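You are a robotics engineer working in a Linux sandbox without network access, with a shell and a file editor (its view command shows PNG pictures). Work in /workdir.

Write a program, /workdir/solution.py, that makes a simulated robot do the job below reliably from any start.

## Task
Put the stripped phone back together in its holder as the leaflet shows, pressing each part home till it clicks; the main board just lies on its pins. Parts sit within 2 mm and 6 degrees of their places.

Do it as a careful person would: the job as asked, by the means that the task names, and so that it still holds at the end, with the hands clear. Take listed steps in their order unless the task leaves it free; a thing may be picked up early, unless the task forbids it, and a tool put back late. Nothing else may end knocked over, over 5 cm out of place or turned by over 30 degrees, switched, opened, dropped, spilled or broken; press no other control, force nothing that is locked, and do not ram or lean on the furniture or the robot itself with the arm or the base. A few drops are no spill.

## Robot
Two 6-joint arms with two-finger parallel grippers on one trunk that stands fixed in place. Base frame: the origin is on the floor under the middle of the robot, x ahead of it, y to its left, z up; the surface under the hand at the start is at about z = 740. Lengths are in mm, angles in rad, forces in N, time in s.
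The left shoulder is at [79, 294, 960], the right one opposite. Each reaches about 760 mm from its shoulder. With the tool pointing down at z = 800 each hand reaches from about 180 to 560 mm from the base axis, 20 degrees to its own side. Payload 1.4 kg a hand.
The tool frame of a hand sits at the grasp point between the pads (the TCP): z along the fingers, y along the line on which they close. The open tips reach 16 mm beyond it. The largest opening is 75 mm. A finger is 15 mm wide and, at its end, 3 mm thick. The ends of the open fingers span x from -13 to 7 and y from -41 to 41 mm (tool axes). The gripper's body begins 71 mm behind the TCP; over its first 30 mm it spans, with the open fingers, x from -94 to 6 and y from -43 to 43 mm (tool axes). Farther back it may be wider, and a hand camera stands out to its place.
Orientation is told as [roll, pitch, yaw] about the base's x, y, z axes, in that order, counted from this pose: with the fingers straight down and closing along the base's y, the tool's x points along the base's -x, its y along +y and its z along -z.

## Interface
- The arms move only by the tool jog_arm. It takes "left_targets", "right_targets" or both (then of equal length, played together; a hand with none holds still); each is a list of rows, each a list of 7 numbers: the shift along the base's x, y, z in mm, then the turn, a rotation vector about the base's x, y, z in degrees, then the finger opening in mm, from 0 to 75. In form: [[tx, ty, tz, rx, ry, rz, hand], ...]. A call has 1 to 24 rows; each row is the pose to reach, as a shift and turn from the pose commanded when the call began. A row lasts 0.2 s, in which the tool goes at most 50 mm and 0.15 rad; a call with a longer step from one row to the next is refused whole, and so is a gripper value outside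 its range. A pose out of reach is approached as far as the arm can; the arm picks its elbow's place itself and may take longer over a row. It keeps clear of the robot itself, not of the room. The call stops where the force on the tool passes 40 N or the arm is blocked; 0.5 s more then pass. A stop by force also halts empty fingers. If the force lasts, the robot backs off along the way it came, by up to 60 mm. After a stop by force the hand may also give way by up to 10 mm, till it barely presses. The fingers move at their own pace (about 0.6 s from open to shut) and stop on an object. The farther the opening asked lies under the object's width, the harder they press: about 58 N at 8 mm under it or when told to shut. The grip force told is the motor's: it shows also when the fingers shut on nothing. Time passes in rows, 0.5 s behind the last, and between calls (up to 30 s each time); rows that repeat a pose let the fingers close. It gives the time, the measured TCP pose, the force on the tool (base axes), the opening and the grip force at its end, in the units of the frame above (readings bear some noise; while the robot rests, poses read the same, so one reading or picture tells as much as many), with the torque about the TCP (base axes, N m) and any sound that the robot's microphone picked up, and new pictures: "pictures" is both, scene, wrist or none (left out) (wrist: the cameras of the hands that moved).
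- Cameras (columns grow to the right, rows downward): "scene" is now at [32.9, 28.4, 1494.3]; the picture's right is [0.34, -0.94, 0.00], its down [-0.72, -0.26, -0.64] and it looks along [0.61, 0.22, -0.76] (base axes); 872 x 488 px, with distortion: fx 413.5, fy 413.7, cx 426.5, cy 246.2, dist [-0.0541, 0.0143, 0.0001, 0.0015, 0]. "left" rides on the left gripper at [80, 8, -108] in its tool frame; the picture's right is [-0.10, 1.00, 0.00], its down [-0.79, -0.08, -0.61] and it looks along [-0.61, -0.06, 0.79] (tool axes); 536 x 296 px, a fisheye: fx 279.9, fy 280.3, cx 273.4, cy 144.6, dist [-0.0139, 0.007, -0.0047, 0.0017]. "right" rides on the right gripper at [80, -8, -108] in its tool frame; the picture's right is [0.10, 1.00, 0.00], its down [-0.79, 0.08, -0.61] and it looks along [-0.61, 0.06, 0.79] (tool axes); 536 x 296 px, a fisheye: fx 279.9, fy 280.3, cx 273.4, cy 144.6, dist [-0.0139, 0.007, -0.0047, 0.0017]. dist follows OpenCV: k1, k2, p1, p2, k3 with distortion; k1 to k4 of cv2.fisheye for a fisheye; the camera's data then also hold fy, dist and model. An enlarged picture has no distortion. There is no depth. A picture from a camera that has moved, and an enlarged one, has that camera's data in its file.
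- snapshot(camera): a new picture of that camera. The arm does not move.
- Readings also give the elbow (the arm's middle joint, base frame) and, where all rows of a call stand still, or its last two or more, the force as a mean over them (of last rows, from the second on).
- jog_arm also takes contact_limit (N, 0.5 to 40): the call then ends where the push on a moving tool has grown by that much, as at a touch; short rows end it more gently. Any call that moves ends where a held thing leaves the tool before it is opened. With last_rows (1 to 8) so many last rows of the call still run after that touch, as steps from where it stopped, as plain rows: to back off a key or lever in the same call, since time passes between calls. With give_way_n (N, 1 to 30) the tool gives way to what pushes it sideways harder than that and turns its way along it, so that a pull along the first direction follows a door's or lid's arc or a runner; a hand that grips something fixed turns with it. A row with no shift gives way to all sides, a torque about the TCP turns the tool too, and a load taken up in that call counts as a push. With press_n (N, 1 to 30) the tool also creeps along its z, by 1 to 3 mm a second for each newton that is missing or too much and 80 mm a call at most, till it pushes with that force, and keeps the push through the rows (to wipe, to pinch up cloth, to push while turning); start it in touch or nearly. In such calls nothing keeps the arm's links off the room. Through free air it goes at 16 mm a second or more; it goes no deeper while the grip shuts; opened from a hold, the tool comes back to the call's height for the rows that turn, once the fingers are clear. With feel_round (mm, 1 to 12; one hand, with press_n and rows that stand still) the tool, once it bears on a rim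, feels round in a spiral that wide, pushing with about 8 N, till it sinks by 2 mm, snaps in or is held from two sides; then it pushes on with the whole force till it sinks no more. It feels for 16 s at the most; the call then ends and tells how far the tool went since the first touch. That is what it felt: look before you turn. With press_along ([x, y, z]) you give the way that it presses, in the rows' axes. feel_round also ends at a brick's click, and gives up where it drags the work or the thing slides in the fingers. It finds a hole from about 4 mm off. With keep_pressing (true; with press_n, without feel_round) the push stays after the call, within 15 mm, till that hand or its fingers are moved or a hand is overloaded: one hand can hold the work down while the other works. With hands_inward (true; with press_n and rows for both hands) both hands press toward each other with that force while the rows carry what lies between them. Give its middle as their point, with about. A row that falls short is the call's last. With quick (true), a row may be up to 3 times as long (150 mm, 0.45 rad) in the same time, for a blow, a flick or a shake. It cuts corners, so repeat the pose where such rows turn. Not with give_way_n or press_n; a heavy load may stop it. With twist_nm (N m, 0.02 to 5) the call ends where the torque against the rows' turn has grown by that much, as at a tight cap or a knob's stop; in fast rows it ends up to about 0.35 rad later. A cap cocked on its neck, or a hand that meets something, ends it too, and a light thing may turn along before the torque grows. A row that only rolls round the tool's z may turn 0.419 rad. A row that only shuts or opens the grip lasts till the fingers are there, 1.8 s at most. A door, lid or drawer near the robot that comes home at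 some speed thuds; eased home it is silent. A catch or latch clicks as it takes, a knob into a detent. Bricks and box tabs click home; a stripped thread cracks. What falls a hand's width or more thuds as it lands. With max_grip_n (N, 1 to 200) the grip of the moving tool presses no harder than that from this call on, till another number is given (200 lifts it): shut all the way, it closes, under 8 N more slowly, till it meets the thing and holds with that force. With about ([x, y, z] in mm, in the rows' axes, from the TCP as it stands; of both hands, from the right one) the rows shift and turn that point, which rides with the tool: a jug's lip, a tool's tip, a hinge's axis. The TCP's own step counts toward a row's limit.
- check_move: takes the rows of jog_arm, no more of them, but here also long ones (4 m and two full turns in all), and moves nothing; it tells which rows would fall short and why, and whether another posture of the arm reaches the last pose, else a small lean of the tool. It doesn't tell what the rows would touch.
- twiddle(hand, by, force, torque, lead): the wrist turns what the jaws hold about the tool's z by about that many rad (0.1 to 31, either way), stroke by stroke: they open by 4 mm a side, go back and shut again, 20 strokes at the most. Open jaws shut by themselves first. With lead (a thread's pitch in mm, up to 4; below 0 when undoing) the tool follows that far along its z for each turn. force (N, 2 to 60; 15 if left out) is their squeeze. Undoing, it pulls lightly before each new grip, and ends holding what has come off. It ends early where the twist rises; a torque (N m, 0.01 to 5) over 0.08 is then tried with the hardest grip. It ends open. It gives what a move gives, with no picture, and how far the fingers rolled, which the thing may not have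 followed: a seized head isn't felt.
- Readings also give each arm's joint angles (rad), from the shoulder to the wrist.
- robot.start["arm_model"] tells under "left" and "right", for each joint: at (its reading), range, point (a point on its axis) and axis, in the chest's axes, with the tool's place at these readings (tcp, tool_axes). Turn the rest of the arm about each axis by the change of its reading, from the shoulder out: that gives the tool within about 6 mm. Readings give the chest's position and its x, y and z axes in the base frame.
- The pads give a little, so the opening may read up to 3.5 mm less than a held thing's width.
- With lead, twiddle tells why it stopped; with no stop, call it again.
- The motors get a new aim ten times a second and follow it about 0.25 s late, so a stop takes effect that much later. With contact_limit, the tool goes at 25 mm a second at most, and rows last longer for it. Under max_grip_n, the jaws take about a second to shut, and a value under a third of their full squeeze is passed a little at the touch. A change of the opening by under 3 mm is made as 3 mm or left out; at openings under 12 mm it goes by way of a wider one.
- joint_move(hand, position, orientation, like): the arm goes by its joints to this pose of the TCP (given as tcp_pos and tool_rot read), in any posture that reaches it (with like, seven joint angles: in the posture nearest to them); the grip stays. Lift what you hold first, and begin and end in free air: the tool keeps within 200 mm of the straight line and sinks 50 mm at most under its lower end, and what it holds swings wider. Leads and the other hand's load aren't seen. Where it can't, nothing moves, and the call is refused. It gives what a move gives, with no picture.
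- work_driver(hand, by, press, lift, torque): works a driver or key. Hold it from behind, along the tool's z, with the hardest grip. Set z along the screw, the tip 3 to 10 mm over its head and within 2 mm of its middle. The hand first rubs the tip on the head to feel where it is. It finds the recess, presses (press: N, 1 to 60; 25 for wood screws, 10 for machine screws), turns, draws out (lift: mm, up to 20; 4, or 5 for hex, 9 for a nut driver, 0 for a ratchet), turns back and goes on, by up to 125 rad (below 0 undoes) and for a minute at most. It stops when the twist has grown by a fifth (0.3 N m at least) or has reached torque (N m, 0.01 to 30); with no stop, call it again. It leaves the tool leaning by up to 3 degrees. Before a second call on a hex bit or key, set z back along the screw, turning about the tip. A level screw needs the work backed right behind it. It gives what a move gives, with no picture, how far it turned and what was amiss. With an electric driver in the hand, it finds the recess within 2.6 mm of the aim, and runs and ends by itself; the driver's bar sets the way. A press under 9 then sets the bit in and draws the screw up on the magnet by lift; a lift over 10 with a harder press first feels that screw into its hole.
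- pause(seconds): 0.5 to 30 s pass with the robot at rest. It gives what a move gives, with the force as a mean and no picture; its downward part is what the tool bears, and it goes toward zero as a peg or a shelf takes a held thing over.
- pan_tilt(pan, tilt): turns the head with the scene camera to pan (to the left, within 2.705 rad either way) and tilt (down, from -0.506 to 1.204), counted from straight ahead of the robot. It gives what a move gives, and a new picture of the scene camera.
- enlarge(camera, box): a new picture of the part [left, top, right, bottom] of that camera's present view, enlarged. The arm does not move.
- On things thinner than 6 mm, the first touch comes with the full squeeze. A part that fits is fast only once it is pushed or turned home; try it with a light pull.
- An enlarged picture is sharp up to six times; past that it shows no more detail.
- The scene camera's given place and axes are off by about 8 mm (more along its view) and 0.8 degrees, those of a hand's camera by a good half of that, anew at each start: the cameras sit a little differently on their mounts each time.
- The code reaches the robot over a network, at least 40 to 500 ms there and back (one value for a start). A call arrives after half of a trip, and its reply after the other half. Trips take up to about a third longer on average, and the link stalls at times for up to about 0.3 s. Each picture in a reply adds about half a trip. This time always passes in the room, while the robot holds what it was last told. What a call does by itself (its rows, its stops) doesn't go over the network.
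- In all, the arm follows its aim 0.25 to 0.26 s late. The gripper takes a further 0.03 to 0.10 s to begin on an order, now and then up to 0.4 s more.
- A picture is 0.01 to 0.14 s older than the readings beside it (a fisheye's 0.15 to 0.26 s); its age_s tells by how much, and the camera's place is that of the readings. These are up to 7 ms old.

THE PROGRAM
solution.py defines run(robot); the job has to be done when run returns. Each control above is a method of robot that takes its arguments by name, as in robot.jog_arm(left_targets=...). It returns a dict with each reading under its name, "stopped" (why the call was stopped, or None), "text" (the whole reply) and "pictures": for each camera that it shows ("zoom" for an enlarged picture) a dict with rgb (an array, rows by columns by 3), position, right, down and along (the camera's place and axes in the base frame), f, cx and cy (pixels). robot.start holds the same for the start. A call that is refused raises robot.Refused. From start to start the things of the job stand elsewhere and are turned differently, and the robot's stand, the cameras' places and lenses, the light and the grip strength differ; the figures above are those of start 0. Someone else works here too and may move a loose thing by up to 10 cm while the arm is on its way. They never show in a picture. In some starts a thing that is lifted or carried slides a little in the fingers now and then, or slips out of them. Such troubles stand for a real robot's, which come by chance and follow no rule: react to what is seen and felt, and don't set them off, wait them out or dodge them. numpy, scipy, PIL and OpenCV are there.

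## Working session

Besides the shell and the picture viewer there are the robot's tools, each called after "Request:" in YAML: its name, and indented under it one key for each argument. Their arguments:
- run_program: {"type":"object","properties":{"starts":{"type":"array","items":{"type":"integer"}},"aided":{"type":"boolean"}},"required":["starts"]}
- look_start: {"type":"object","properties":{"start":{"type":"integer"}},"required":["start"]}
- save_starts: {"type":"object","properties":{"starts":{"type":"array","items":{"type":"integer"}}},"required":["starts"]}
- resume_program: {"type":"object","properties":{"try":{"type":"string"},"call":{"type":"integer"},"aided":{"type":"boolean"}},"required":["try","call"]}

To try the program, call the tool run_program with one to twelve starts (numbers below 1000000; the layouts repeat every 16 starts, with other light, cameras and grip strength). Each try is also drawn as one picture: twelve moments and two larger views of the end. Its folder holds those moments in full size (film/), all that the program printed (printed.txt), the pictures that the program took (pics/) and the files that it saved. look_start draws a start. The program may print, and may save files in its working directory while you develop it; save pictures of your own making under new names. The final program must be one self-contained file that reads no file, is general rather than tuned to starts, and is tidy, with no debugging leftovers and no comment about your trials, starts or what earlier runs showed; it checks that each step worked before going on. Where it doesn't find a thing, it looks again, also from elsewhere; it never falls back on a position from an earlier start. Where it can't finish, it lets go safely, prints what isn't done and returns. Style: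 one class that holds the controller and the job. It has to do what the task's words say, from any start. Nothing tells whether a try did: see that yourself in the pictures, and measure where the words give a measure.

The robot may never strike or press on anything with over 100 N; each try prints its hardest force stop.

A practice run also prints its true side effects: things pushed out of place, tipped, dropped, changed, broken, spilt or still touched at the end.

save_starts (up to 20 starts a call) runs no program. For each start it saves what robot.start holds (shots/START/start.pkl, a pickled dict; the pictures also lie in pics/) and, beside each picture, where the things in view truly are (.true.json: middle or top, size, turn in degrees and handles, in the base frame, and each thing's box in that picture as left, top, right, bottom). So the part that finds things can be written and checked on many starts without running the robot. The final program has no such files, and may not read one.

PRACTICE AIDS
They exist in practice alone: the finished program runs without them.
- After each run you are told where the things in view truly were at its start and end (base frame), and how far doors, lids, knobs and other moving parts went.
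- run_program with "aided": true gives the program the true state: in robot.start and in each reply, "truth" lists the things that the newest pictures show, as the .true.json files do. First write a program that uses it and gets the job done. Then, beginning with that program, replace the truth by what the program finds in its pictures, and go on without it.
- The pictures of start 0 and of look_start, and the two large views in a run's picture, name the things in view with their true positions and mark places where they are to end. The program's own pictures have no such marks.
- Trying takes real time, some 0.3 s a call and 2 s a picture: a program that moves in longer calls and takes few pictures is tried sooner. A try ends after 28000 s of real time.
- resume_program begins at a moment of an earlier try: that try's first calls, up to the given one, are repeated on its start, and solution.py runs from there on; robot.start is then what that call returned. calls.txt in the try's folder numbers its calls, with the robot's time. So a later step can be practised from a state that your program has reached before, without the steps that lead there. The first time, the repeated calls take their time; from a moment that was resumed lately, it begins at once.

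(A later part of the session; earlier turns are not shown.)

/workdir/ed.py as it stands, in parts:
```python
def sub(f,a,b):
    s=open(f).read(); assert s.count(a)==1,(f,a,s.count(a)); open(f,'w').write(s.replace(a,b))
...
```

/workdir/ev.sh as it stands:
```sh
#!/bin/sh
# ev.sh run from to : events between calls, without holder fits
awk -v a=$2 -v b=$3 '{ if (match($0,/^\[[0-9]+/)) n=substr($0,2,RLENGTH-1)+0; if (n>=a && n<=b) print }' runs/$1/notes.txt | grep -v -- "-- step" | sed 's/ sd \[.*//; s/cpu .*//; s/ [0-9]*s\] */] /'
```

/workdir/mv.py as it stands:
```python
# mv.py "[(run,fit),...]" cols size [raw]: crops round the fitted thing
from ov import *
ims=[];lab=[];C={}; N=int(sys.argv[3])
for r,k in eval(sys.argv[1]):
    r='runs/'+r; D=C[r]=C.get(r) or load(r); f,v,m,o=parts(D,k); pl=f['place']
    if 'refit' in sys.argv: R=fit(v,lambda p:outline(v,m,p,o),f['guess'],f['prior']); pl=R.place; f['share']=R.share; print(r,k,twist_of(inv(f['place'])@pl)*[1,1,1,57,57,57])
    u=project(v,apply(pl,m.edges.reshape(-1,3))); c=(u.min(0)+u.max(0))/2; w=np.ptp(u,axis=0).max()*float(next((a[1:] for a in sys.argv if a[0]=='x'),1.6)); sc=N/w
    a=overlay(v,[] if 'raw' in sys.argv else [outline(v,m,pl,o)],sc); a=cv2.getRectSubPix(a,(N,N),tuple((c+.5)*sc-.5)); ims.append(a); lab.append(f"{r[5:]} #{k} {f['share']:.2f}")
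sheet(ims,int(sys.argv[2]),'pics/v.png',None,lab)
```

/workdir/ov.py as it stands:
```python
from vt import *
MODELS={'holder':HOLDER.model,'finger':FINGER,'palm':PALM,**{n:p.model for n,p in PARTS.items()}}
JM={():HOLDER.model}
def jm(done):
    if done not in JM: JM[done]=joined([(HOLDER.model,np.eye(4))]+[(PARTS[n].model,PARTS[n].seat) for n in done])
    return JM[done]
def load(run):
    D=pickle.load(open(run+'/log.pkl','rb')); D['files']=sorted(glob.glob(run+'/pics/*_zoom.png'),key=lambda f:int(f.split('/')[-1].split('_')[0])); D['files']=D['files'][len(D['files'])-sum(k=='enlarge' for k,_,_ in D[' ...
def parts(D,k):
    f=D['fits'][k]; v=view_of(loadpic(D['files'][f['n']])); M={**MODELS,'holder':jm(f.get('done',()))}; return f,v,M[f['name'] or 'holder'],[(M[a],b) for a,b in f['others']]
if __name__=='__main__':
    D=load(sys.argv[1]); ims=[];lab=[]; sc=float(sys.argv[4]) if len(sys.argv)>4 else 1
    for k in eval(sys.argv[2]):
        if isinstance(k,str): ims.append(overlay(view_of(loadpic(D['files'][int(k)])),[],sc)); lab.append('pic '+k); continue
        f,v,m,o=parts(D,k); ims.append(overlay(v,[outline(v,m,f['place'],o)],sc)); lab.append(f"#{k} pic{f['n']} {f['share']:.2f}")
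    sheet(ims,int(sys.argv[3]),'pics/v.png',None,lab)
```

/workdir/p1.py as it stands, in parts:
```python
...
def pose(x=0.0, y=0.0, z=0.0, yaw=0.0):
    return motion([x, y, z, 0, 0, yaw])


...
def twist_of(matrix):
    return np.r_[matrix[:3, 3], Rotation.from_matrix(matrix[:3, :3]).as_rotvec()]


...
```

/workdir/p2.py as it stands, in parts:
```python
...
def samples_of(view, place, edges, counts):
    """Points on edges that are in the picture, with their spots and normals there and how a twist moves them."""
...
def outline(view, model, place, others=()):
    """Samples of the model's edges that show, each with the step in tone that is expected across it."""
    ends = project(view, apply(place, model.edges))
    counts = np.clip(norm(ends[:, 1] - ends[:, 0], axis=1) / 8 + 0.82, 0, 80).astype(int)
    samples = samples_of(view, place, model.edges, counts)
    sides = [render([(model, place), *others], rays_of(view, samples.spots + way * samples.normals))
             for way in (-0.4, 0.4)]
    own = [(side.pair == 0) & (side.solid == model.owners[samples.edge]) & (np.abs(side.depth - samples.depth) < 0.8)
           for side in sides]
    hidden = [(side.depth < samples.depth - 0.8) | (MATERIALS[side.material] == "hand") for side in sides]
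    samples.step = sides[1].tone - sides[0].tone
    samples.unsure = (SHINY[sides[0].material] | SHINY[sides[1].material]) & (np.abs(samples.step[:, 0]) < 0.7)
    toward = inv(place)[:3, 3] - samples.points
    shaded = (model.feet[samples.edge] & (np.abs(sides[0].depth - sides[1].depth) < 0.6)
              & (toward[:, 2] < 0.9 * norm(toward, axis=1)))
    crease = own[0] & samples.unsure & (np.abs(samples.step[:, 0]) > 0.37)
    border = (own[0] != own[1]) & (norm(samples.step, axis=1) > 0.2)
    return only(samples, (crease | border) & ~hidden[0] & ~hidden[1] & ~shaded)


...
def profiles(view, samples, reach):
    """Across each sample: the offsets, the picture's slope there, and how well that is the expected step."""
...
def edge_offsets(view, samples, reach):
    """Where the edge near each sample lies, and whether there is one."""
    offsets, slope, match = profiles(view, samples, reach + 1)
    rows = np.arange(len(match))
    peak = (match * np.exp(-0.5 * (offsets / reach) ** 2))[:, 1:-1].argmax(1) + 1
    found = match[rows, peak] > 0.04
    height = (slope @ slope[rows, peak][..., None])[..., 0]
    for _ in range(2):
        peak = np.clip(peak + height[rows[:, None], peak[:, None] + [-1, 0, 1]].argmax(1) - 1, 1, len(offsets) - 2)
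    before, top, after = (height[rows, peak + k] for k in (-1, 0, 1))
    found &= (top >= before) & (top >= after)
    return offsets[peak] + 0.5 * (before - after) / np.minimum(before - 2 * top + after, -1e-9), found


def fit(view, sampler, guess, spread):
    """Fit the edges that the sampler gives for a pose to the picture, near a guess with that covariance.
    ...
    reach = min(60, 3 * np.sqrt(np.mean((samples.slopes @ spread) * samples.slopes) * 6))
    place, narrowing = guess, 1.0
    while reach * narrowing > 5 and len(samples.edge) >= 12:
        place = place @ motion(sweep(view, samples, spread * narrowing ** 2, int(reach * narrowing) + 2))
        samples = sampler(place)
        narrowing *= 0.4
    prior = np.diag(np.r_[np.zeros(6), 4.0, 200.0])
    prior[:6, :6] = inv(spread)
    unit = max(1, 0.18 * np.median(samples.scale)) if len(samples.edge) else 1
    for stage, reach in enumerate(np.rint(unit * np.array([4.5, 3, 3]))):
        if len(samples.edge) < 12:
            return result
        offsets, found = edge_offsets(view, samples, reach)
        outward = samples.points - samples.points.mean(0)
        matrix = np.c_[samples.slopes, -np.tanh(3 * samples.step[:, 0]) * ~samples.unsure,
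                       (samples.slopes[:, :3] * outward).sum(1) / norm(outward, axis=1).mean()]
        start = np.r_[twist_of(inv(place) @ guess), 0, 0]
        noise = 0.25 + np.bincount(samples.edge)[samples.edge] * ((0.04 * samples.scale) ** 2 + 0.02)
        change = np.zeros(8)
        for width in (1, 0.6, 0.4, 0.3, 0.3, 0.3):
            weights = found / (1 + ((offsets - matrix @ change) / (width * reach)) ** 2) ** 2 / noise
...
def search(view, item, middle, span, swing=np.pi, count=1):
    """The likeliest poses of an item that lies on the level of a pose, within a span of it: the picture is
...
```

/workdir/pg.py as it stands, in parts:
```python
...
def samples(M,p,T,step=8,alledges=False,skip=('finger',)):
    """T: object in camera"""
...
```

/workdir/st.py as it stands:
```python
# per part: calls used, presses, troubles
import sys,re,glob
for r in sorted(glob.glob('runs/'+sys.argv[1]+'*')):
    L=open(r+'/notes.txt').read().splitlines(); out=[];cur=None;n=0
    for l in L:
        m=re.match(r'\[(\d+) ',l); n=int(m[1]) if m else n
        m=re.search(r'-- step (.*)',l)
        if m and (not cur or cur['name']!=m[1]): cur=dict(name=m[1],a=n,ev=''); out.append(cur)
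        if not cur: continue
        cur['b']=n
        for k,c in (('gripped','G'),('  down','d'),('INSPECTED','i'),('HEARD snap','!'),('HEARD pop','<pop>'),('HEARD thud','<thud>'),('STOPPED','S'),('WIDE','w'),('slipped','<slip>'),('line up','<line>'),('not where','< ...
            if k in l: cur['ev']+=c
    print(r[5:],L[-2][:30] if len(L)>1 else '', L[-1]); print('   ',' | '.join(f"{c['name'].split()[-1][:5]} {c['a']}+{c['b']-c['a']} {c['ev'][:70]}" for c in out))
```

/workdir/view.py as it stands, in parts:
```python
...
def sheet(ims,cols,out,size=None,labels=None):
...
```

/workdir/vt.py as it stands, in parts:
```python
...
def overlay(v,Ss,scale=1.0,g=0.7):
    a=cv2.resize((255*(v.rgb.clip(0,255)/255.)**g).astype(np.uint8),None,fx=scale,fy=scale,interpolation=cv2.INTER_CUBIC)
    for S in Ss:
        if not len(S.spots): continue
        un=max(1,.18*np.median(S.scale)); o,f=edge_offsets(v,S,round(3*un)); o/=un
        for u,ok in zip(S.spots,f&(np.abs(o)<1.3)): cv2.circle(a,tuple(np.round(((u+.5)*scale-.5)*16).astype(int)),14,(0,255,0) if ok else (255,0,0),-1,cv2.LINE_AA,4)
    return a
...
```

View /workdir/pics/v.png

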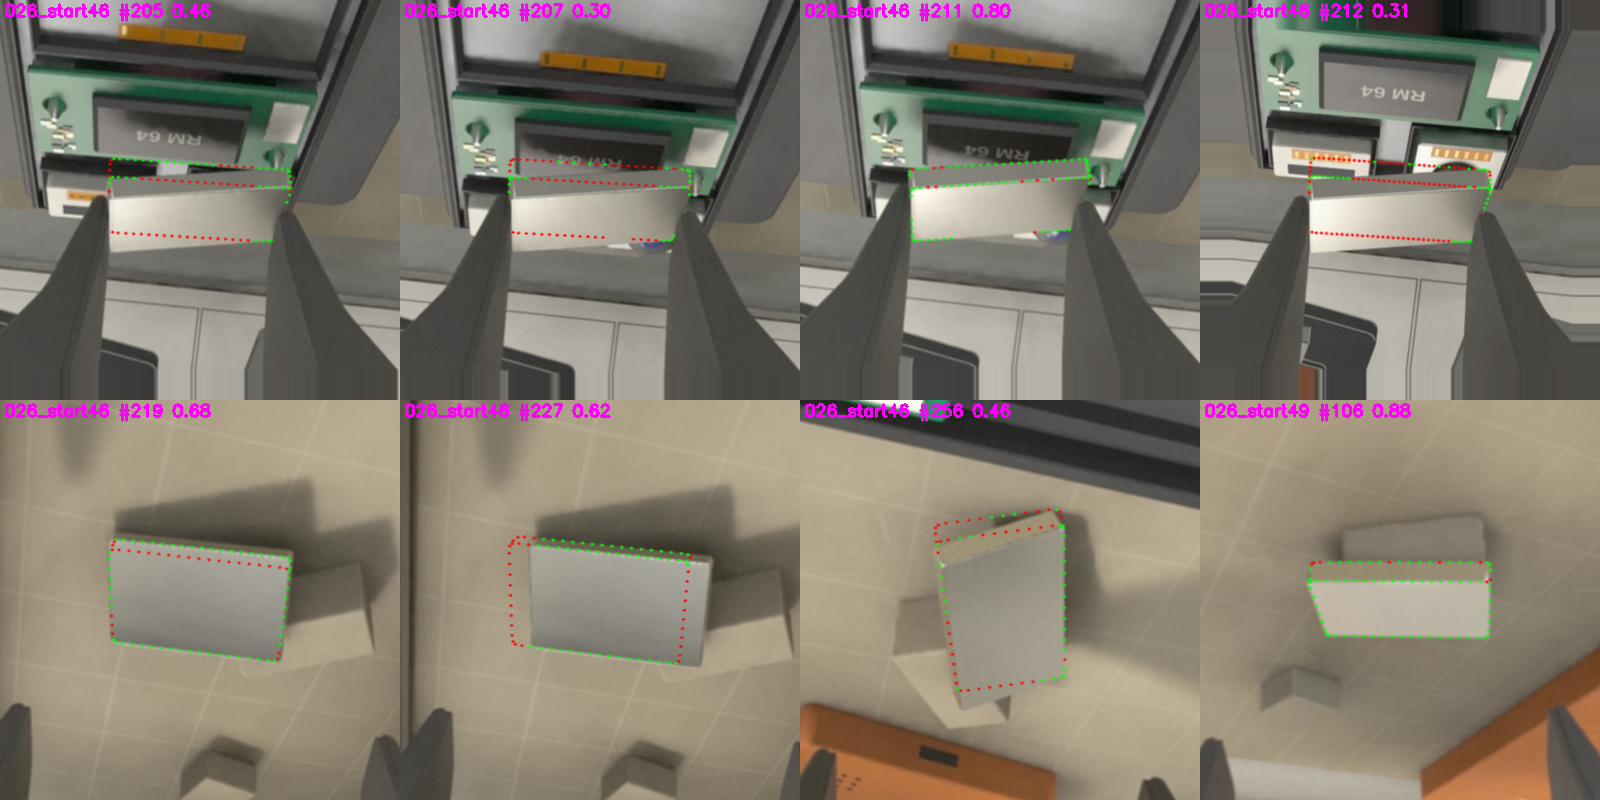

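```bash
cd /workdir && python3 mv.py "[('026_start51',148),('026_start51',158)]" 2 900 x0.75; python3 st.py 026 | tail -4;  ./ev.sh 024_start31 812 832 2>/dev/null | head -20; grep -h "slip\|STOPPED" runs/024_start31/printed.txt | head
```

```text
026_start50 Given up: the loudspeaker does calls 1242 zooms 84 sim 1372.7 real 2185 cpu 88
    earpi 0+74 Gdid! | camer 74+271 GdwdddidSdSdSGSw<unclear>dGdid! | port 345+235 G<line><line>d<line><line>GdwiGdid! | motor 580+62 Gdid! | louds 642+598 <line><line><line><line><line><line><line><line><line><line><line><lin
026_start51 Given up: the main board does  calls 603 zooms 87 sim 1044.3 real 1734 cpu 132
    earpi 0+79 Gdid! | camer 79+42 Gdid! | port 121+63 Gdwdid! | motor 184+60 Gdidid! | louds 244+44 Gdid! | board 288+313 Gd<lost>d<lost>dGd<lost>d<lost>dGd<lost>dd<lost>d<lost>F<lost>FGdddi
[814] lined 5 [0.1 0.3 0.4 -2.7 3.8 -0.3]
[816] gripped [(29.7, 6.5), (29.3, 20.1)] [-0.1 0.4 0.5 -2.8 3.8 -0.3]
[819] fit#201 H 0.81 377 [0.3 0.2 -0.2 0.1 -0.2 -0.2]
[819] fit#202 shield 0.97 90 [0.1 -0.2 -0.5 -2.0 -2.7 0.6]
[819] seen [3.2 -0.4 3.7 0.2 -2.2 0.3] (true [559.0, -28.0, 787.0] -89.00 2 [784.0, 789.0])
[823] lined 4 [-1.3 0.7 4.2 0.5 -1.0 -0.6]
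[824] fit#203 H 0.82 335 [-1.0 -0.5 -0.1 -0.0 0.0 0.0]
[824] fit#204 shield 0.97 101 [-0.0 -0.0 0.0 0.1 0.2 0.7]
[824] seen [-0.3 1.2 6.4 0.6 -0.8 0.1] (true [560.0, -25.0, 789.0] -90.00 1 [787.0, 791.0])
[826] lined 2 [-0.6 1.3 4.6 0.6 -0.6 -0.2]
[827] down [0.5 0.5 -0.9 0.2 -0.9 -0.3] [-7.4, -5.2, 6.7]
[829] fit#205 H 0.85 360 [1.0 0.3 -0.2 0.1 -0.1 -0.1]
[829] fit#206 shield 0.95 94 [-0.1 0.2 -0.1 0.1 0.1 0.0]
[829] seen [-0.5 1.0 1.1 0.4 -0.7 -0.2] (true [560.0, -25.0, 784.0] -90.00 1 [782.0, 786.0])
[830] STOPPED stopped in row 4 (right hand): the held thing left the tool; the commanded pose is now the measured one [60.5, 0.0]
With the shield: it has slipped out of the fingers.
[830 1036s] STOPPED stopped in row 4 (right hand): the held thing left the tool; the commanded pose is now the measured one [60.5, 0.0]
With the shield: it has slipped out of the fingers.
```

View /workdir/pics/v.png

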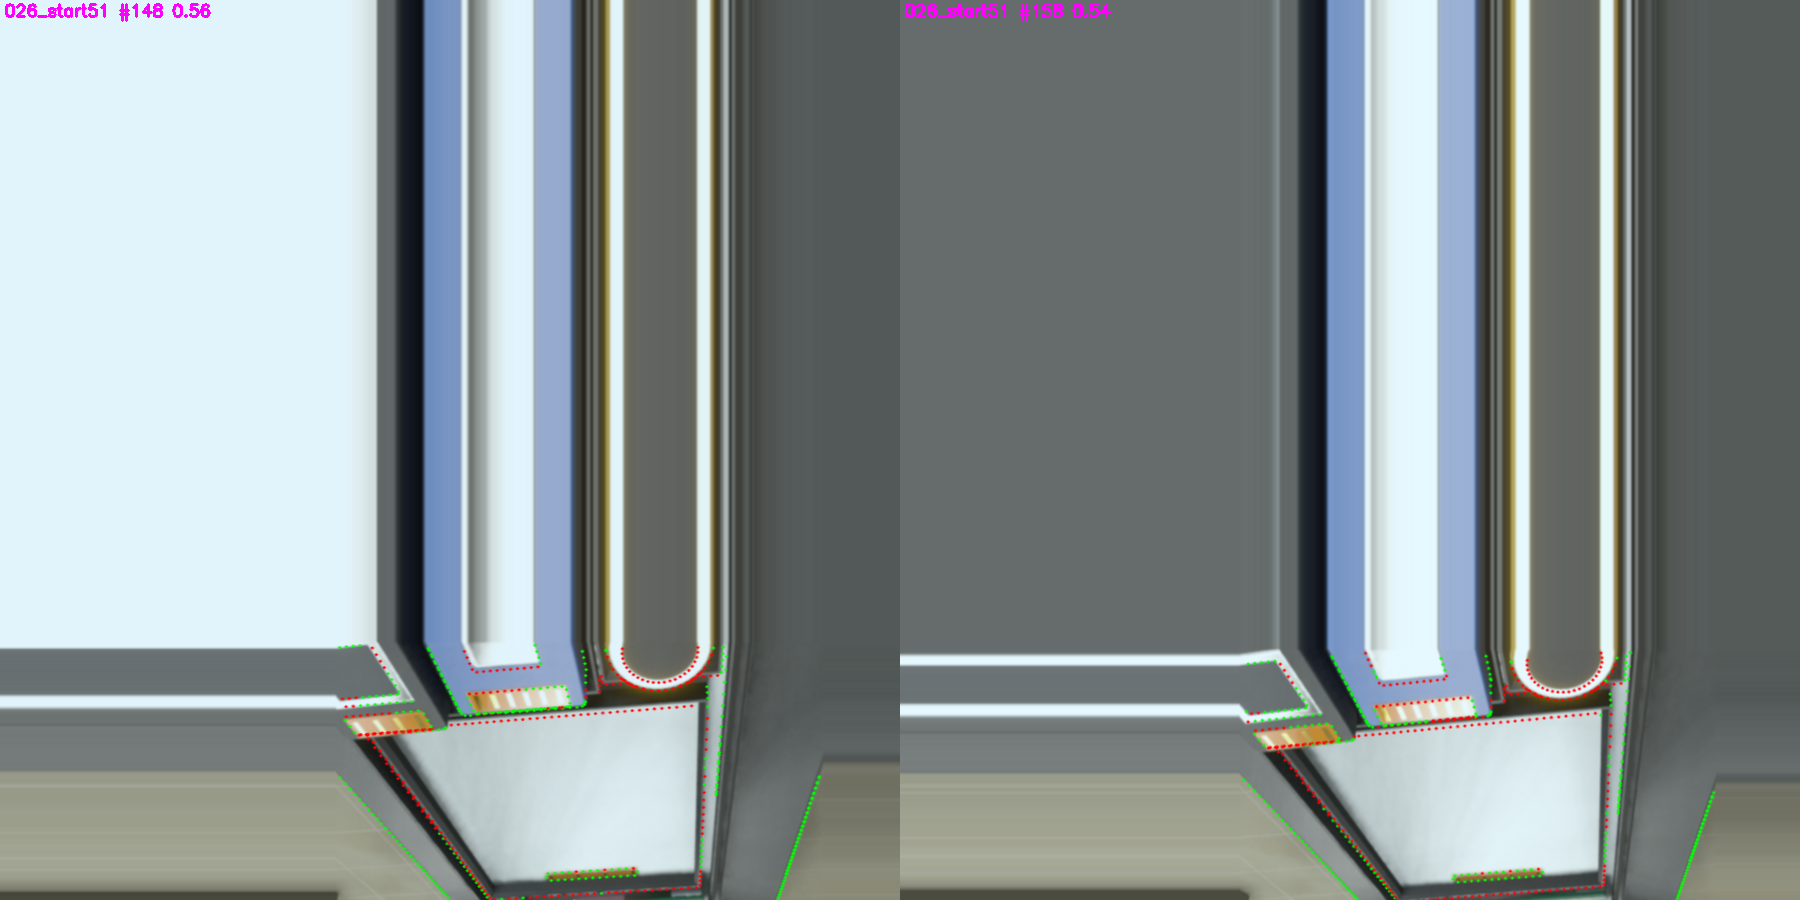

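```bash
cd /workdir && cat ov.py; cat > fv.py <<'EOF'
# fv.py "[(run,fit),...]" cols scale [raw|refit]: whole pictures with the fit
from ov import *
ims=[];lab=[];C={}; sc=float(sys.argv[3])
for r,k in eval(sys.argv[1]):
    r='runs/'+r; D=C[r]=C.get(r) or load(r); f,v,m,o=parts(D,k); pl=f['place']
    if 'refit' in sys.argv: R=fit(v,lambda p:outline(v,m,p,o),f['guess'],f['prior']); pl=R.place; f['share']=R.share; print(r,k,twist_of(inv(f['place'])@pl)*[1,1,1,57,57,57])
    ims.append(overlay(v,[] if 'raw' in sys.argv else [outline(v,m,pl,o)],sc)); lab.append(f"{r[5:]} #{k} {f['share']:.2f}")
sheet(ims,int(sys.argv[2]),'pics/v.png',None,lab)
EOF
python3 fv.py "[('026_start51',148),('026_start51',146)]" 2 1.8
```

```text
from vt import *
MODELS={'holder':HOLDER.model,'finger':FINGER,'palm':PALM,**{n:p.model for n,p in PARTS.items()}}
JM={():HOLDER.model}
def jm(done):
    if done not in JM: JM[done]=joined([(HOLDER.model,np.eye(4))]+[(PARTS[n].model,PARTS[n].seat) for n in done])
    return JM[done]
def load(run):
    D=pickle.load(open(run+'/log.pkl','rb')); D['files']=sorted(glob.glob(run+'/pics/*_zoom.png'),key=lambda f:int(f.split('/')[-1].split('_')[0])); D['files']=D['files'][len(D['files'])-sum(k=='enlarge' for k,_,_ in D['log']):]; return D
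def parts(D,k):
    f=D['fits'][k]; v=view_of(loadpic(D['files'][f['n']])); M={**MODELS,'holder':jm(f.get('done',()))}; return f,v,M[f['name'] or 'holder'],[(M[a],b) for a,b in f['others']]
if __name__=='__main__':
    D=load(sys.argv[1]); ims=[];lab=[]; sc=float(sys.argv[4]) if len(sys.argv)>4 else 1
    for k in eval(sys.argv[2]):
        if isinstance(k,str): ims.append(overlay(view_of(loadpic(D['files'][int(k)])),[],sc)); lab.append('pic '+k); continue
        f,v,m,o=parts(D,k); ims.append(overlay(v,[outline(v,m,f['place'],o)],sc)); lab.append(f"#{k} pic{f['n']} {f['share']:.2f}")
    sheet(ims,int(sys.argv[3]),'pics/v.png',None,lab)
```

View /workdir/pics/v.png

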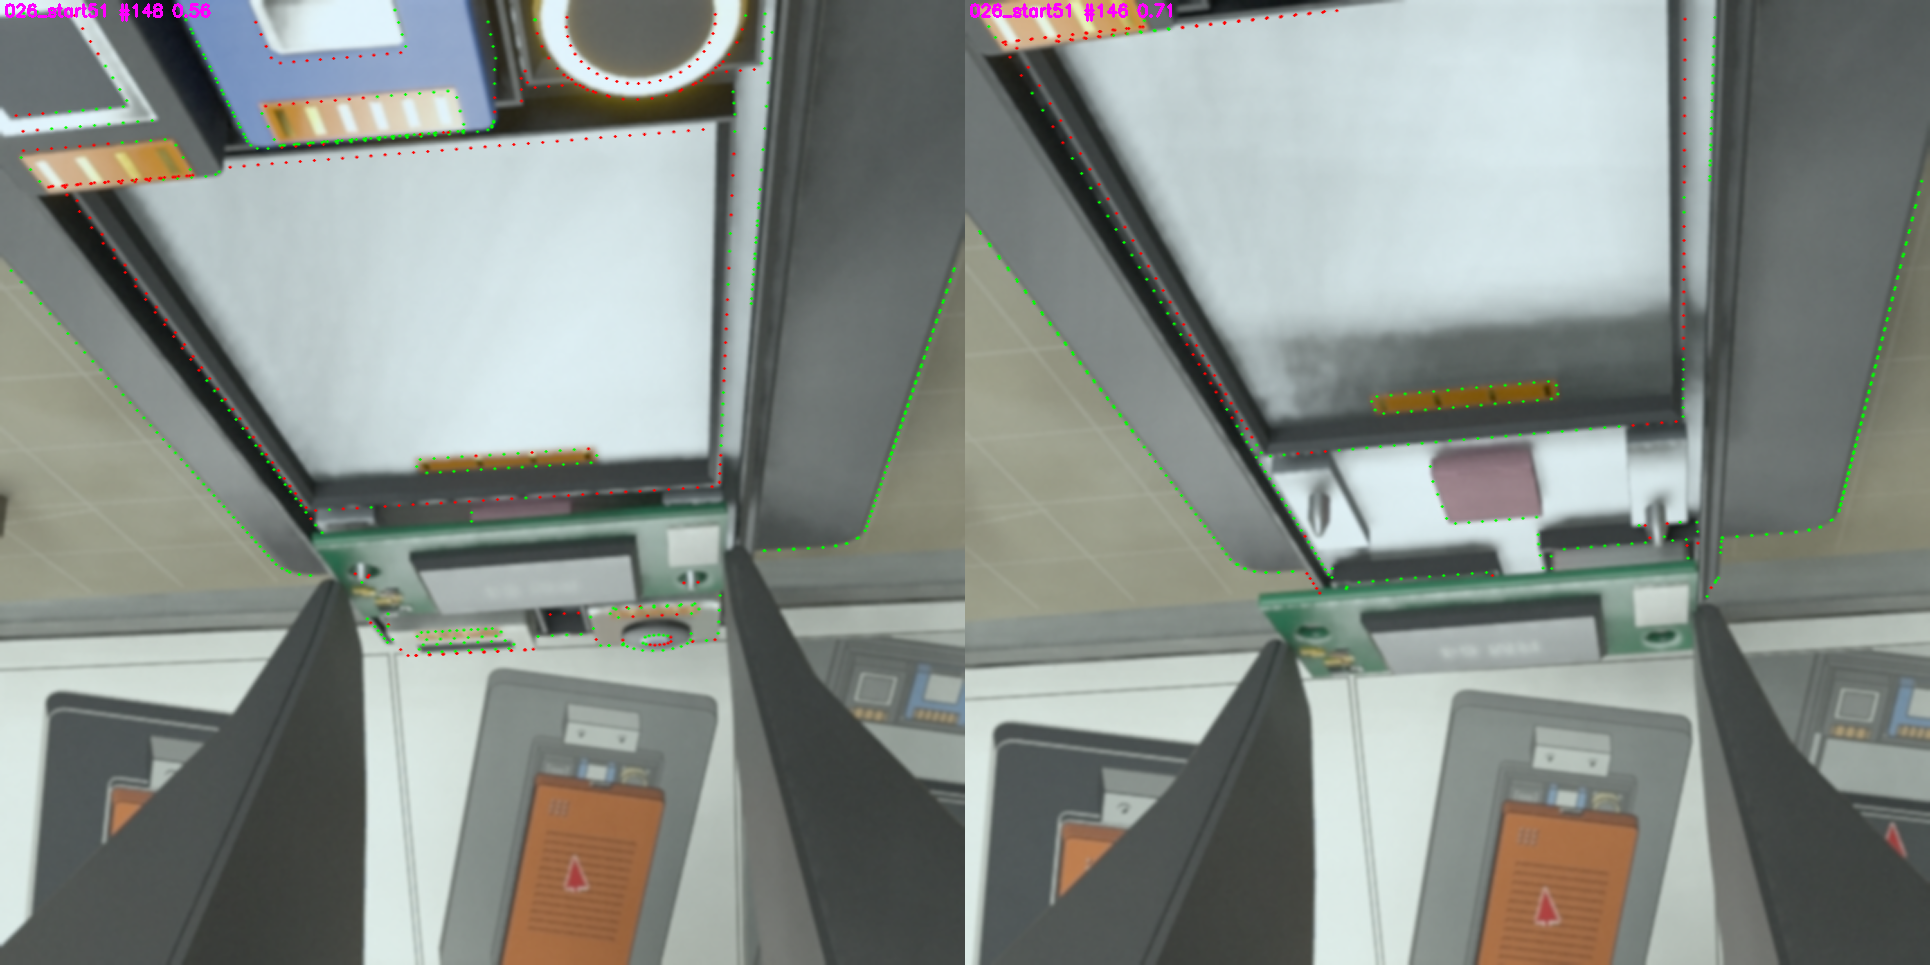

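```bash
cd /workdir && cat ed.py; cat rf.py; cat mk.sh; cat vt.py | head -30; cp p2.py p2_v7.py; cp p4.py p4_v7.py; cp p1.py p1_v7.py
```

```text
def sub(f,a,b):
    s=open(f).read(); assert s.count(a)==1,(f,a,s.count(a)); open(f,'w').write(s.replace(a,b))
def between(f,a,b,new):
    s=open(f).read(); i=s.index(a); k=s.index(b,i) if b else len(s); open(f,'w').write(s[:i]+new+s[k:])
# refit logged fits with the present models: rf.py run "[fits]" cols scale
from ov import *
D=load(sys.argv[1]); ims=[];lab=[]; sc=float(sys.argv[4]) if len(sys.argv)>4 else 1
for k in eval(sys.argv[2]):
    f,v,m,o=parts(D,k); r=fit(v,lambda p:outline(v,m,p,o),f['guess'],f['prior']); d=twist_of(inv(f['guess'])@r.place)
    print(k,f['name'],'%.2f -> %.2f'%(f['share'],r.share),r.count,twist_of(inv(f['guess'])@f['place'])*[1,1,1,57.3,57.3,57.3],d*[1,1,1,57.3,57.3,57.3],'d2 %.1f'%(d@inv(f['prior'])@d))
    ims.append(overlay(v,[outline(v,m,r.place,o)],sc)); lab.append(f"#{k} {r.share:.2f}")
sheet(ims,int(sys.argv[3]),'pics/v.png',None,lab)
#!/bin/sh
# mk.sh [experiment [run call]]: build solution.py; without argument the final program
if [ -n "$1" ]; then cat p1.py p2.py p3.py p4.py dev.py $1 > solution.py; else cat p1.py p2.py p3.py p4.py p5.py > solution.py; fi
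if [ -n "$2" ]; then python3 -c "
import pickle,base64
c=pickle.load(open('runs/$2/log.pkl','rb'))['cks'][$3]
s=open('solution.py').read().replace(\"CHECKPOINT = ''\",'CHECKPOINT = '+repr(base64.b64encode(c).decode())); open('solution.py','w').write(s)"; fi
python3 -c "import solution"
exec(open('p1.py').read()+open('p2.py').read())
import pickle,sys,time,json,glob
from view import sheet
np.set_printoptions(precision=2,suppress=True,linewidth=200)
def loadrun(run):
    L=pickle.load(open(run+'/log.pkl','rb')); F=sorted(glob.glob(run+'/pics/*_zoom.png'),key=lambda f:int(f.split('/')[-1].split('_')[0]))
    for l in L:
        if 'n' in l: l['file']=F[l['n']]
    return [l for l in L if 'n' in l]
def loadpic(f):
    p={k:(np.array(v) if isinstance(v,list) else v) for k,v in json.load(open(f[:-4]+'.json')).items()}; p['rgb']=cv2.imread(f)[...,::-1].copy(); return p
def overlay(v,Ss,scale=1.0,g=0.7):
    a=cv2.resize((255*(v.rgb.clip(0,255)/255.)**g).astype(np.uint8),None,fx=scale,fy=scale,interpolation=cv2.INTER_CUBIC)
    for S in Ss:
        if not len(S.spots): continue
        un=max(1,.18*np.median(S.scale)); o,f=edge_offsets(v,S,round(3*un)); o/=un
        for u,ok in zip(S.spots,f&(np.abs(o)<1.3)): cv2.circle(a,tuple(np.round(((u+.5)*scale-.5)*16).astype(int)),14,(0,255,0) if ok else (255,0,0),-1,cv2.LINE_AA,4)
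    return a
def sd(*v): return np.diag(np.square(v))
def toolT(st,h):
    T=np.eye(4); T[:3,:3]=Rotation.from_euler('xyz',st[h+'_tool_rot']).as_matrix()@np.diag([-1.,1,-1]); T[:3,3]=st[h+'_tcp_pos']; return T
TF=pose(530,-25,776,-np.pi/2)
TR={'main board':(464,155,-80,754),'shield':(535,80,-58,754),'camera':(595,80,-108,754),'earpiece':(600,-130,-78,754),'charging port':(540,-133,-160,754),'loudspeaker':(480,-130,-65,754),'motor':(475,80,-90,754),'battery':(560,-210,-106,754),'back cover':(578,165,-90,746)}
def TP(n): x,y,a,z=TR[n]; return pose(x,y,z,np.radians(a))
```

```bash
cd /workdir && python3 - <<'EOF'
from ed import *
sub('p2.py','''    """Where the edge near each sample lies, and whether there is one."""
    offsets, slope, match = profiles(view, samples, reach + 1)
    rows = np.arange(len(match))
    peak = (match * np.exp(-0.5 * (offsets / reach) ** 2))[:, 1:-1].argmax(1) + 1
''','''    """Where the edge within each sample's reach lies, and whether there is one."""
    offsets, slope, match = profiles(view, samples, np.rint(np.max(reach)) + 1)
    rows, far = np.arange(len(match)), np.abs(offsets) / np.rint(reach).reshape(-1, 1)
    peak = np.where(far <= 1, match * np.exp(-0.5 * far ** 2), -9)[:, 1:-1].argmax(1) + 1
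''')
sub('p2.py','''    unit = max(1, 0.18 * np.median(samples.scale)) if len(samples.edge) else 1
    for stage, reach in enumerate(np.rint(unit * np.array([4.5, 3, 3]))):
        if len(samples.edge) < 12:
            return result
''','''    for stage, units in enumerate((4.5, 3, 3)):
        if len(samples.edge) < 12:
            return result
        unit = np.maximum(1, 0.18 * samples.scale)
        reach = np.rint(units * unit)
''')
EOF
cat > hs.py <<'EOF'
# share of holder fits: logged, refitted, and refitted from a displaced guess
from ov import *
rng=np.random.default_rng(0); R=[]
for run in sorted(glob.glob('runs/026_start*')):
    D=load(run); ks=[k for k,f in enumerate(D['fits']) if f['name'] is None and f['others']]
    ks=sorted(ks,key=lambda k:D['fits'][k]['share']); ks=ks[:5]+list(rng.choice(ks,4))
    for k in ks:
        f,v,m,o=parts(D,k); s=lambda p:outline(v,m,p,o)
        r=fit(v,s,f['guess'],f['prior']); a=rng.uniform(0,6.3); d=rng.uniform(5,20)
        w=fit(v,s,f['place']@pose(d*np.cos(a),d*np.sin(a),0,rng.normal()*.05),f['prior'])
        e=twist_of(inv(f['place'])@r.place)
        print(run[-2:],k,len(f['done']),'%.2f -> %.2f'%(f['share'],r.share),e[:3],'| off %.0f: %.2f'%(d,w.share),'left %.1f'%norm(twist_of(inv(f['place'])@w.place)[:3]))
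EOF
python3 hs.py
```

```text
44 43 3 0.62 -> 0.68 [ 0.02 -0.01  0.06] | off 5: 0.71 left 0.2
44 58 5 0.64 -> 0.67 [-0.01  0.09 -0.03] | off 14: 0.16 left 11.0
44 68 6 0.69 -> 0.69 [-0.    0.04 -0.02] | off 19: 0.30 left 16.1
44 70 6 0.70 -> 0.72 [ 0.   -0.13 -0.04] | off 18: 0.28 left 19.5
44 32 2 0.70 -> 0.71 [-0.01 -0.05 -0.04] | off 8: 0.46 left 6.1
44 82 8 0.92 -> 0.92 [0. 0. 0.] | off 9: 0.09 left 9.2
44 6 0 0.87 -> 0.87 [-0.   -0.01  0.  ] | off 7: 0.39 left 3.0
44 35 3 0.85 -> 0.85 [-0.  0.  0.] | off 14: 0.16 left 12.6
44 30 2 0.79 -> 0.78 [-0.   -0.02 -0.01] | off 20: 0.37 left 17.9
45 30 2 0.62 -> 0.62 [ 0.   -0.01 -0.01] | off 7: 0.35 left 2.7
45 69 6 0.67 -> 0.68 [-0.02 -0.05 -0.05] | off 10: 0.21 left 9.5
45 67 6 0.67 -> 0.73 [-0.02  0.03 -0.03] | off 19: 0.10 left 20.7
45 58 5 0.69 -> 0.75 [-0.04  0.08 -0.02] | off 10: 0.21 left 12.2
45 63 6 0.70 -> 0.74 [ 0.04 -0.02 -0.08] | off 11: 0.28 left 9.0
45 5 0 0.92 -> 0.92 [-0.  0.  0.] | off 14: 0.13 left 19.0
45 86 8 0.88 -> 0.88 [ 0. -0.  0.] | off 17: 0.12 left 16.4
45 12 0 0.91 -> 0.90 [-0.  0. -0.] | off 6: 0.46 left 4.7
45 4 0 0.90 -> 0.90 [ 0.  0. -0.] | off 12: 0.90 left 0.0
46 77 1 0.58 -> 0.58 [ 0.    0.06 -0.07] | off 8: 0.14 left 7.4
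46 183 3 0.70 -> 0.69 [-0.01 -0.    0.02] | off 9: 0.24 left 8.6
46 164 2 0.70 -> 0.70 [ 0.01 -0.01 -0.03] | off 19: 0.13 left 19.8
46 210 6 0.72 -> 0.74 [-0.02 -0.01  0.  ] | off 14: 0.08 left 14.5
46 162 2 0.72 -> 0.71 [-0.02 -0.04 -0.03] | off 19: 0.14 left 22.5
46 108 1 0.91 -> 0.91 [-0.  0. -0.] | off 19: 0.29 left 19.6
46 169 3 0.82 -> 0.83 [ 0.  0. -0.] | off 12: 0.29 left 12.2
46 81 1 0.92 -> 0.92 [-0.  0.  0.] | off 11: 0.18 left 10.2
46 162 2 0.72 -> 0.71 [-0.02 -0.04 -0.03] | off 19: 0.31 left 17.5
47 138 6 0.62 -> 0.63 [ 0.02  0.07 -0.06] | off 5: 0.45 left 2.7
47 129 5 0.70 -> 0.75 [-0.06  0.1  -0.02] | off 19: 0.31 left 18.1
47 147 7 0.73 -> 0.72 [-0.  0. -0.] | off 18: 0.23 left 18.4
47 145 7 0.74 -> 0.74 [0. 0. 0.] | off 8: 0.23 left 8.2
47 103 2 0.74 -> 0.73 [ 0.01 -0.01 -0.  ] | off 9: 0.26 left 6.3
47 88 1 0.80 -> 0.79 [ 0.  0. -0.] | off 19: 0.13 left 19.3
47 28 0 0.91 -> 0.87 [-0.  0. -0.] | off 14: 0.16 left 14.2
47 3 0 0.96 -> 0.96 [-0.    0.01 -0.  ] | off 5: 0.83 left 1.3
47 131 5 0.94 -> 0.95 [-0.  0. -0.] | off 19: 0.33 left 16.6
48 58 5 0.67 -> 0.69 [-0.02 -0.01  0.02] | off 11: 0.19 left 11.4
48 74 7 0.68 -> 0.68 [ 0. -0.  0.] | off 9: 0.11 left 9.6
48 76 7 0.69 -> 0.69 [ 0.  0. -0.] | off 8: 0.27 left 3.9
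48 56 5 0.71 -> 0.74 [-0.    0.01 -0.01] | off 13: 0.16 left 14.5
48 67 6 0.73 -> 0.76 [ 0.   -0.09 -0.03] | off 9: 0.17 left 7.7
48 41 3 0.85 -> 0.85 [-0.  0. -0.] | off 14: 0.18 left 16.8
48 26 2 0.91 -> 0.88 [-0.01 -0.02  0.01] | off 13: 0.13 left 11.9
48 45 4 0.86 -> 0.86 [-0.    0.    0.02] | off 7: 0.16 left 8.2
48 76 7 0.69 -> 0.69 [ 0.  0. -0.] | off 6: 0.59 left 1.3
49 119 6 0.34 -> 0.41 [-0.04 -0.89  0.55] | off 10: 0.15 left 10.6
49 99 5 0.66 -> 0.67 [-0.02  0.05 -0.01] | off 9: 0.29 left 6.0
49 122 6 0.71 -> 0.75 [ 0.02 -0.09 -0.04] | off 7: 0.19 left 6.2
49 117 6 0.71 -> 0.74 [ 0.   -0.03 -0.01] | off 11: 0.11 left 10.9
49 132 7 0.73 -> 0.73 [ 0. -0. -0.] | off 20: 0.26 left 16.6
49 51 0 0.92 -> 0.91 [ 0.   -0.03  0.01] | off 9: 0.09 left 9.1
49 34 0 0.89 -> 0.87 [ 0.   -0.02  0.  ] | off 13: 0.13 left 12.2
49 145 8 0.93 -> 0.93 [ 0. -0.  0.] | off 10: 0.10 left 13.1
49 22 0 0.92 -> 0.92 [-0.   -0.01  0.01] | off 17: 0.09 left 17.0
50 26 1 0.78 -> 0.78 [-0.    0.01  0.01] | off 18: 0.21 left 19.3
50 21 1 0.78 -> 0.77 [0.   0.02 0.01] | off 15: 0.24 left 11.8
50 35 1 0.79 -> 0.81 [-0.    0.01  0.01] | off 11: 0.31 left 7.4
50 31 1 0.79 -> 0.80 [-0.    0.01  0.01] | off 14: 0.26 left 9.8
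50 95 3 0.81 -> 0.80 [0.01 0.   0.01] | off 13: 0.12 left 12.1
50 59 1 0.89 -> 0.89 [-0.   -0.01  0.01] | off 14: 0.37 left 13.6
50 1 0 0.96 -> 0.96 [-0.  0. -0.] | off 20: 0.96 left 0.0
50 24 1 0.90 -> 0.90 [-0.  0.  0.] | off 8: 0.22 left 7.9
50 12 0 0.96 -> 0.94 [-0.    0.01 -0.  ] | off 14: 0.17 left 14.0
51 72 5 0.51 -> 0.59 [-0.01 -0.    0.  ] | off 16: 0.24 left 14.8
51 73 5 0.52 -> 0.59 [-0.01  0.01 -0.  ] | off 6: 0.58 left 0.0
51 84 5 0.52 -> 0.58 [-0.01  0.08 -0.03] | off 11: 0.22 left 10.0
51 85 5 0.53 -> 0.60 [-0.01  0.09 -0.04] | off 19: 0.25 left 9.8
51 66 5 0.53 -> 0.59 [-0.01  0.03 -0.03] | off 7: 0.60 left 0.0
51 35 2 0.89 -> 0.89 [ 0. -0. -0.] | off 18: 0.29 left 18.0
51 1 0 0.92 -> 0.92 [-0.  0.  0.] | off 7: 0.92 left 0.0
51 103 5 0.53 -> 0.53 [-0.    0.12 -0.01] | off 16: 0.14 left 16.2
51 66 5 0.53 -> 0.59 [-0.01  0.03 -0.03] | off 17: 0.18 left 11.6
```

```bash
cd /workdir && python3 - <<'EOF'
from ed import *
sub('p2.py','''    counts = np.clip(norm(ends[:, 1] - ends[:, 0], axis=1) / 8 + 0.82, 0, 80).astype(int)
    samples = samples_of(view, place, model.edges, counts)
''','''    lengths = np.minimum(norm(np.diff(ends, axis=1), axis=2) / 8, norm(np.diff(model.edges, axis=1), axis=2) / 1.2)
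    samples = samples_of(view, place, model.edges, np.clip(lengths[:, 0] + 0.82, 0, 80).astype(int))
''')
EOF
python3 hs.py | awk '$6<0.66'
cat > td.py <<'EOF'
# touch-down statistics: lateral creep against lean, for presses and for inserts
import re,sys,glob,numpy as np
np.set_printoptions(precision=1,suppress=True,linewidth=200)
R=[]
for r in sorted(glob.glob('runs/'+sys.argv[1]+'*')):
    lean=None; last=None; held=False
    for l in open(r+'/notes.txt'):
        m=re.search(r'PLAN (.*) (left|right) (\d+) (-?\d+) ',l)
        if m: name,turn,lean=m[1],int(m[3]),int(m[4])
        if 'gripped' in l: held=True
        if 'INSPECTED' in l or 'HEARD snap' in l: held=False
        m=re.search(r'lined \d+ \[(.*?)\]',l)
        if m: last=np.array(m[1].split(),float)
        m=re.search(r'  down \[(.*?)\] \[(.*?)\]',l)
        if m:
            d=np.array(m[1].split(),float); c,s=np.cos(np.radians(turn)),np.sin(np.radians(turn))
            R.append((held,lean,turn,d[0]*c+d[1]*s,-d[0]*s+d[1]*c,d[2],eval('['+m[2]+']')[2]))
R=np.array(R,float)
for h in (1,0):
    for lo,hi in ((-40,-15),(-15,5),(5,20),(20,30),(30,36),(36,50)):
        m=(R[:,0]==h)&(R[:,1]>lo)&(R[:,1]<=hi)
        if m.any(): print('insert' if h else 'press ',lo,hi,m.sum(),'mean',R[m,3:].mean(0),'sd',R[m,3:].std(0),'max fwd',np.abs(R[m,4]).max().round(1))
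EOF
python3 td.py 026
```

```text
45 30 2 0.62 -> 0.64 [-0.01 -0.01  0.04] | off 7: 0.38 left 2.7
46 77 1 0.58 -> 0.56 [-0.02  0.09 -0.1 ] | off 8: 0.11 left 8.5
47 138 6 0.62 -> 0.63 [ 0.02  0.08 -0.06] | off 5: 0.46 left 2.6
49 119 6 0.34 -> 0.41 [-0.04 -0.89  0.55] | off 10: 0.15 left 10.6
51 72 5 0.51 -> 0.58 [-0. -0. -0.] | off 16: 0.25 left 14.8
51 73 5 0.52 -> 0.58 [-0.01 -0.01 -0.01] | off 6: 0.58 left 0.0
51 84 5 0.52 -> 0.59 [-0.01  0.08 -0.02] | off 11: 0.23 left 9.5
51 85 5 0.53 -> 0.59 [-0.01  0.09 -0.02] | off 19: 0.25 left 9.8
51 66 5 0.53 -> 0.59 [-0.01  0.03 -0.02] | off 7: 0.59 left 0.0
51 103 5 0.53 -> 0.55 [-0.    0.12  0.01] | off 16: 0.14 left 16.2
51 66 5 0.53 -> 0.59 [-0.01  0.03 -0.02] | off 17: 0.18 left 11.6
insert -40 -15 5 mean [ 0.6 -1.6 -0.4  4.9] sd [1.5 0.8 0.4 0.5] max fwd 3.0
insert -15 5 12 mean [-0.6 -1.1  0.1  6.2] sd [0.6 0.6 0.7 0.7] max fwd 2.2
insert 5 20 20 mean [-0.3 -0.8 -0.1  6.1] sd [1.3 0.5 1.  0.8] max fwd 1.8
insert 20 30 37 mean [ 0.1 -0.3  0.2  6.8] sd [0.7 0.4 1.1 1.2] max fwd 1.2
insert 30 36 57 mean [-0.   0.3 -0.3  6.5] sd [0.8 1.  1.3 1.2] max fwd 3.7
insert 36 50 18 mean [-0.3  0.4 -0.   6.6] sd [0.4 0.7 0.9 0.9] max fwd 1.6
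press  -40 -15 3 mean [-0.7 -0.3 -0.9  7.1] sd [0.8 0.1 0.2 1.9] max fwd 0.4
press  -15 5 13 mean [-0.9 -0.1 -0.9  5.8] sd [1.1 0.6 0.4 0.9] max fwd 1.1
press  5 20 8 mean [ 0.  -0.4 -0.6  5.7] sd [0.5 0.1 0.3 1. ] max fwd 0.5
press  20 30 8 mean [ 0.4 -0.  -1.3  6.5] sd [0.7 1.2 0.7 0.9] max fwd 1.9
press  30 36 10 mean [ 0.2  0.7 -1.4  5.3] sd [0.9 0.9 0.5 0.7] max fwd 2.2
press  36 50 7 mean [ 0.4  1.9 -0.6  5.8] sd [1.1 2.3 1.2 1. ] max fwd 7.2
```

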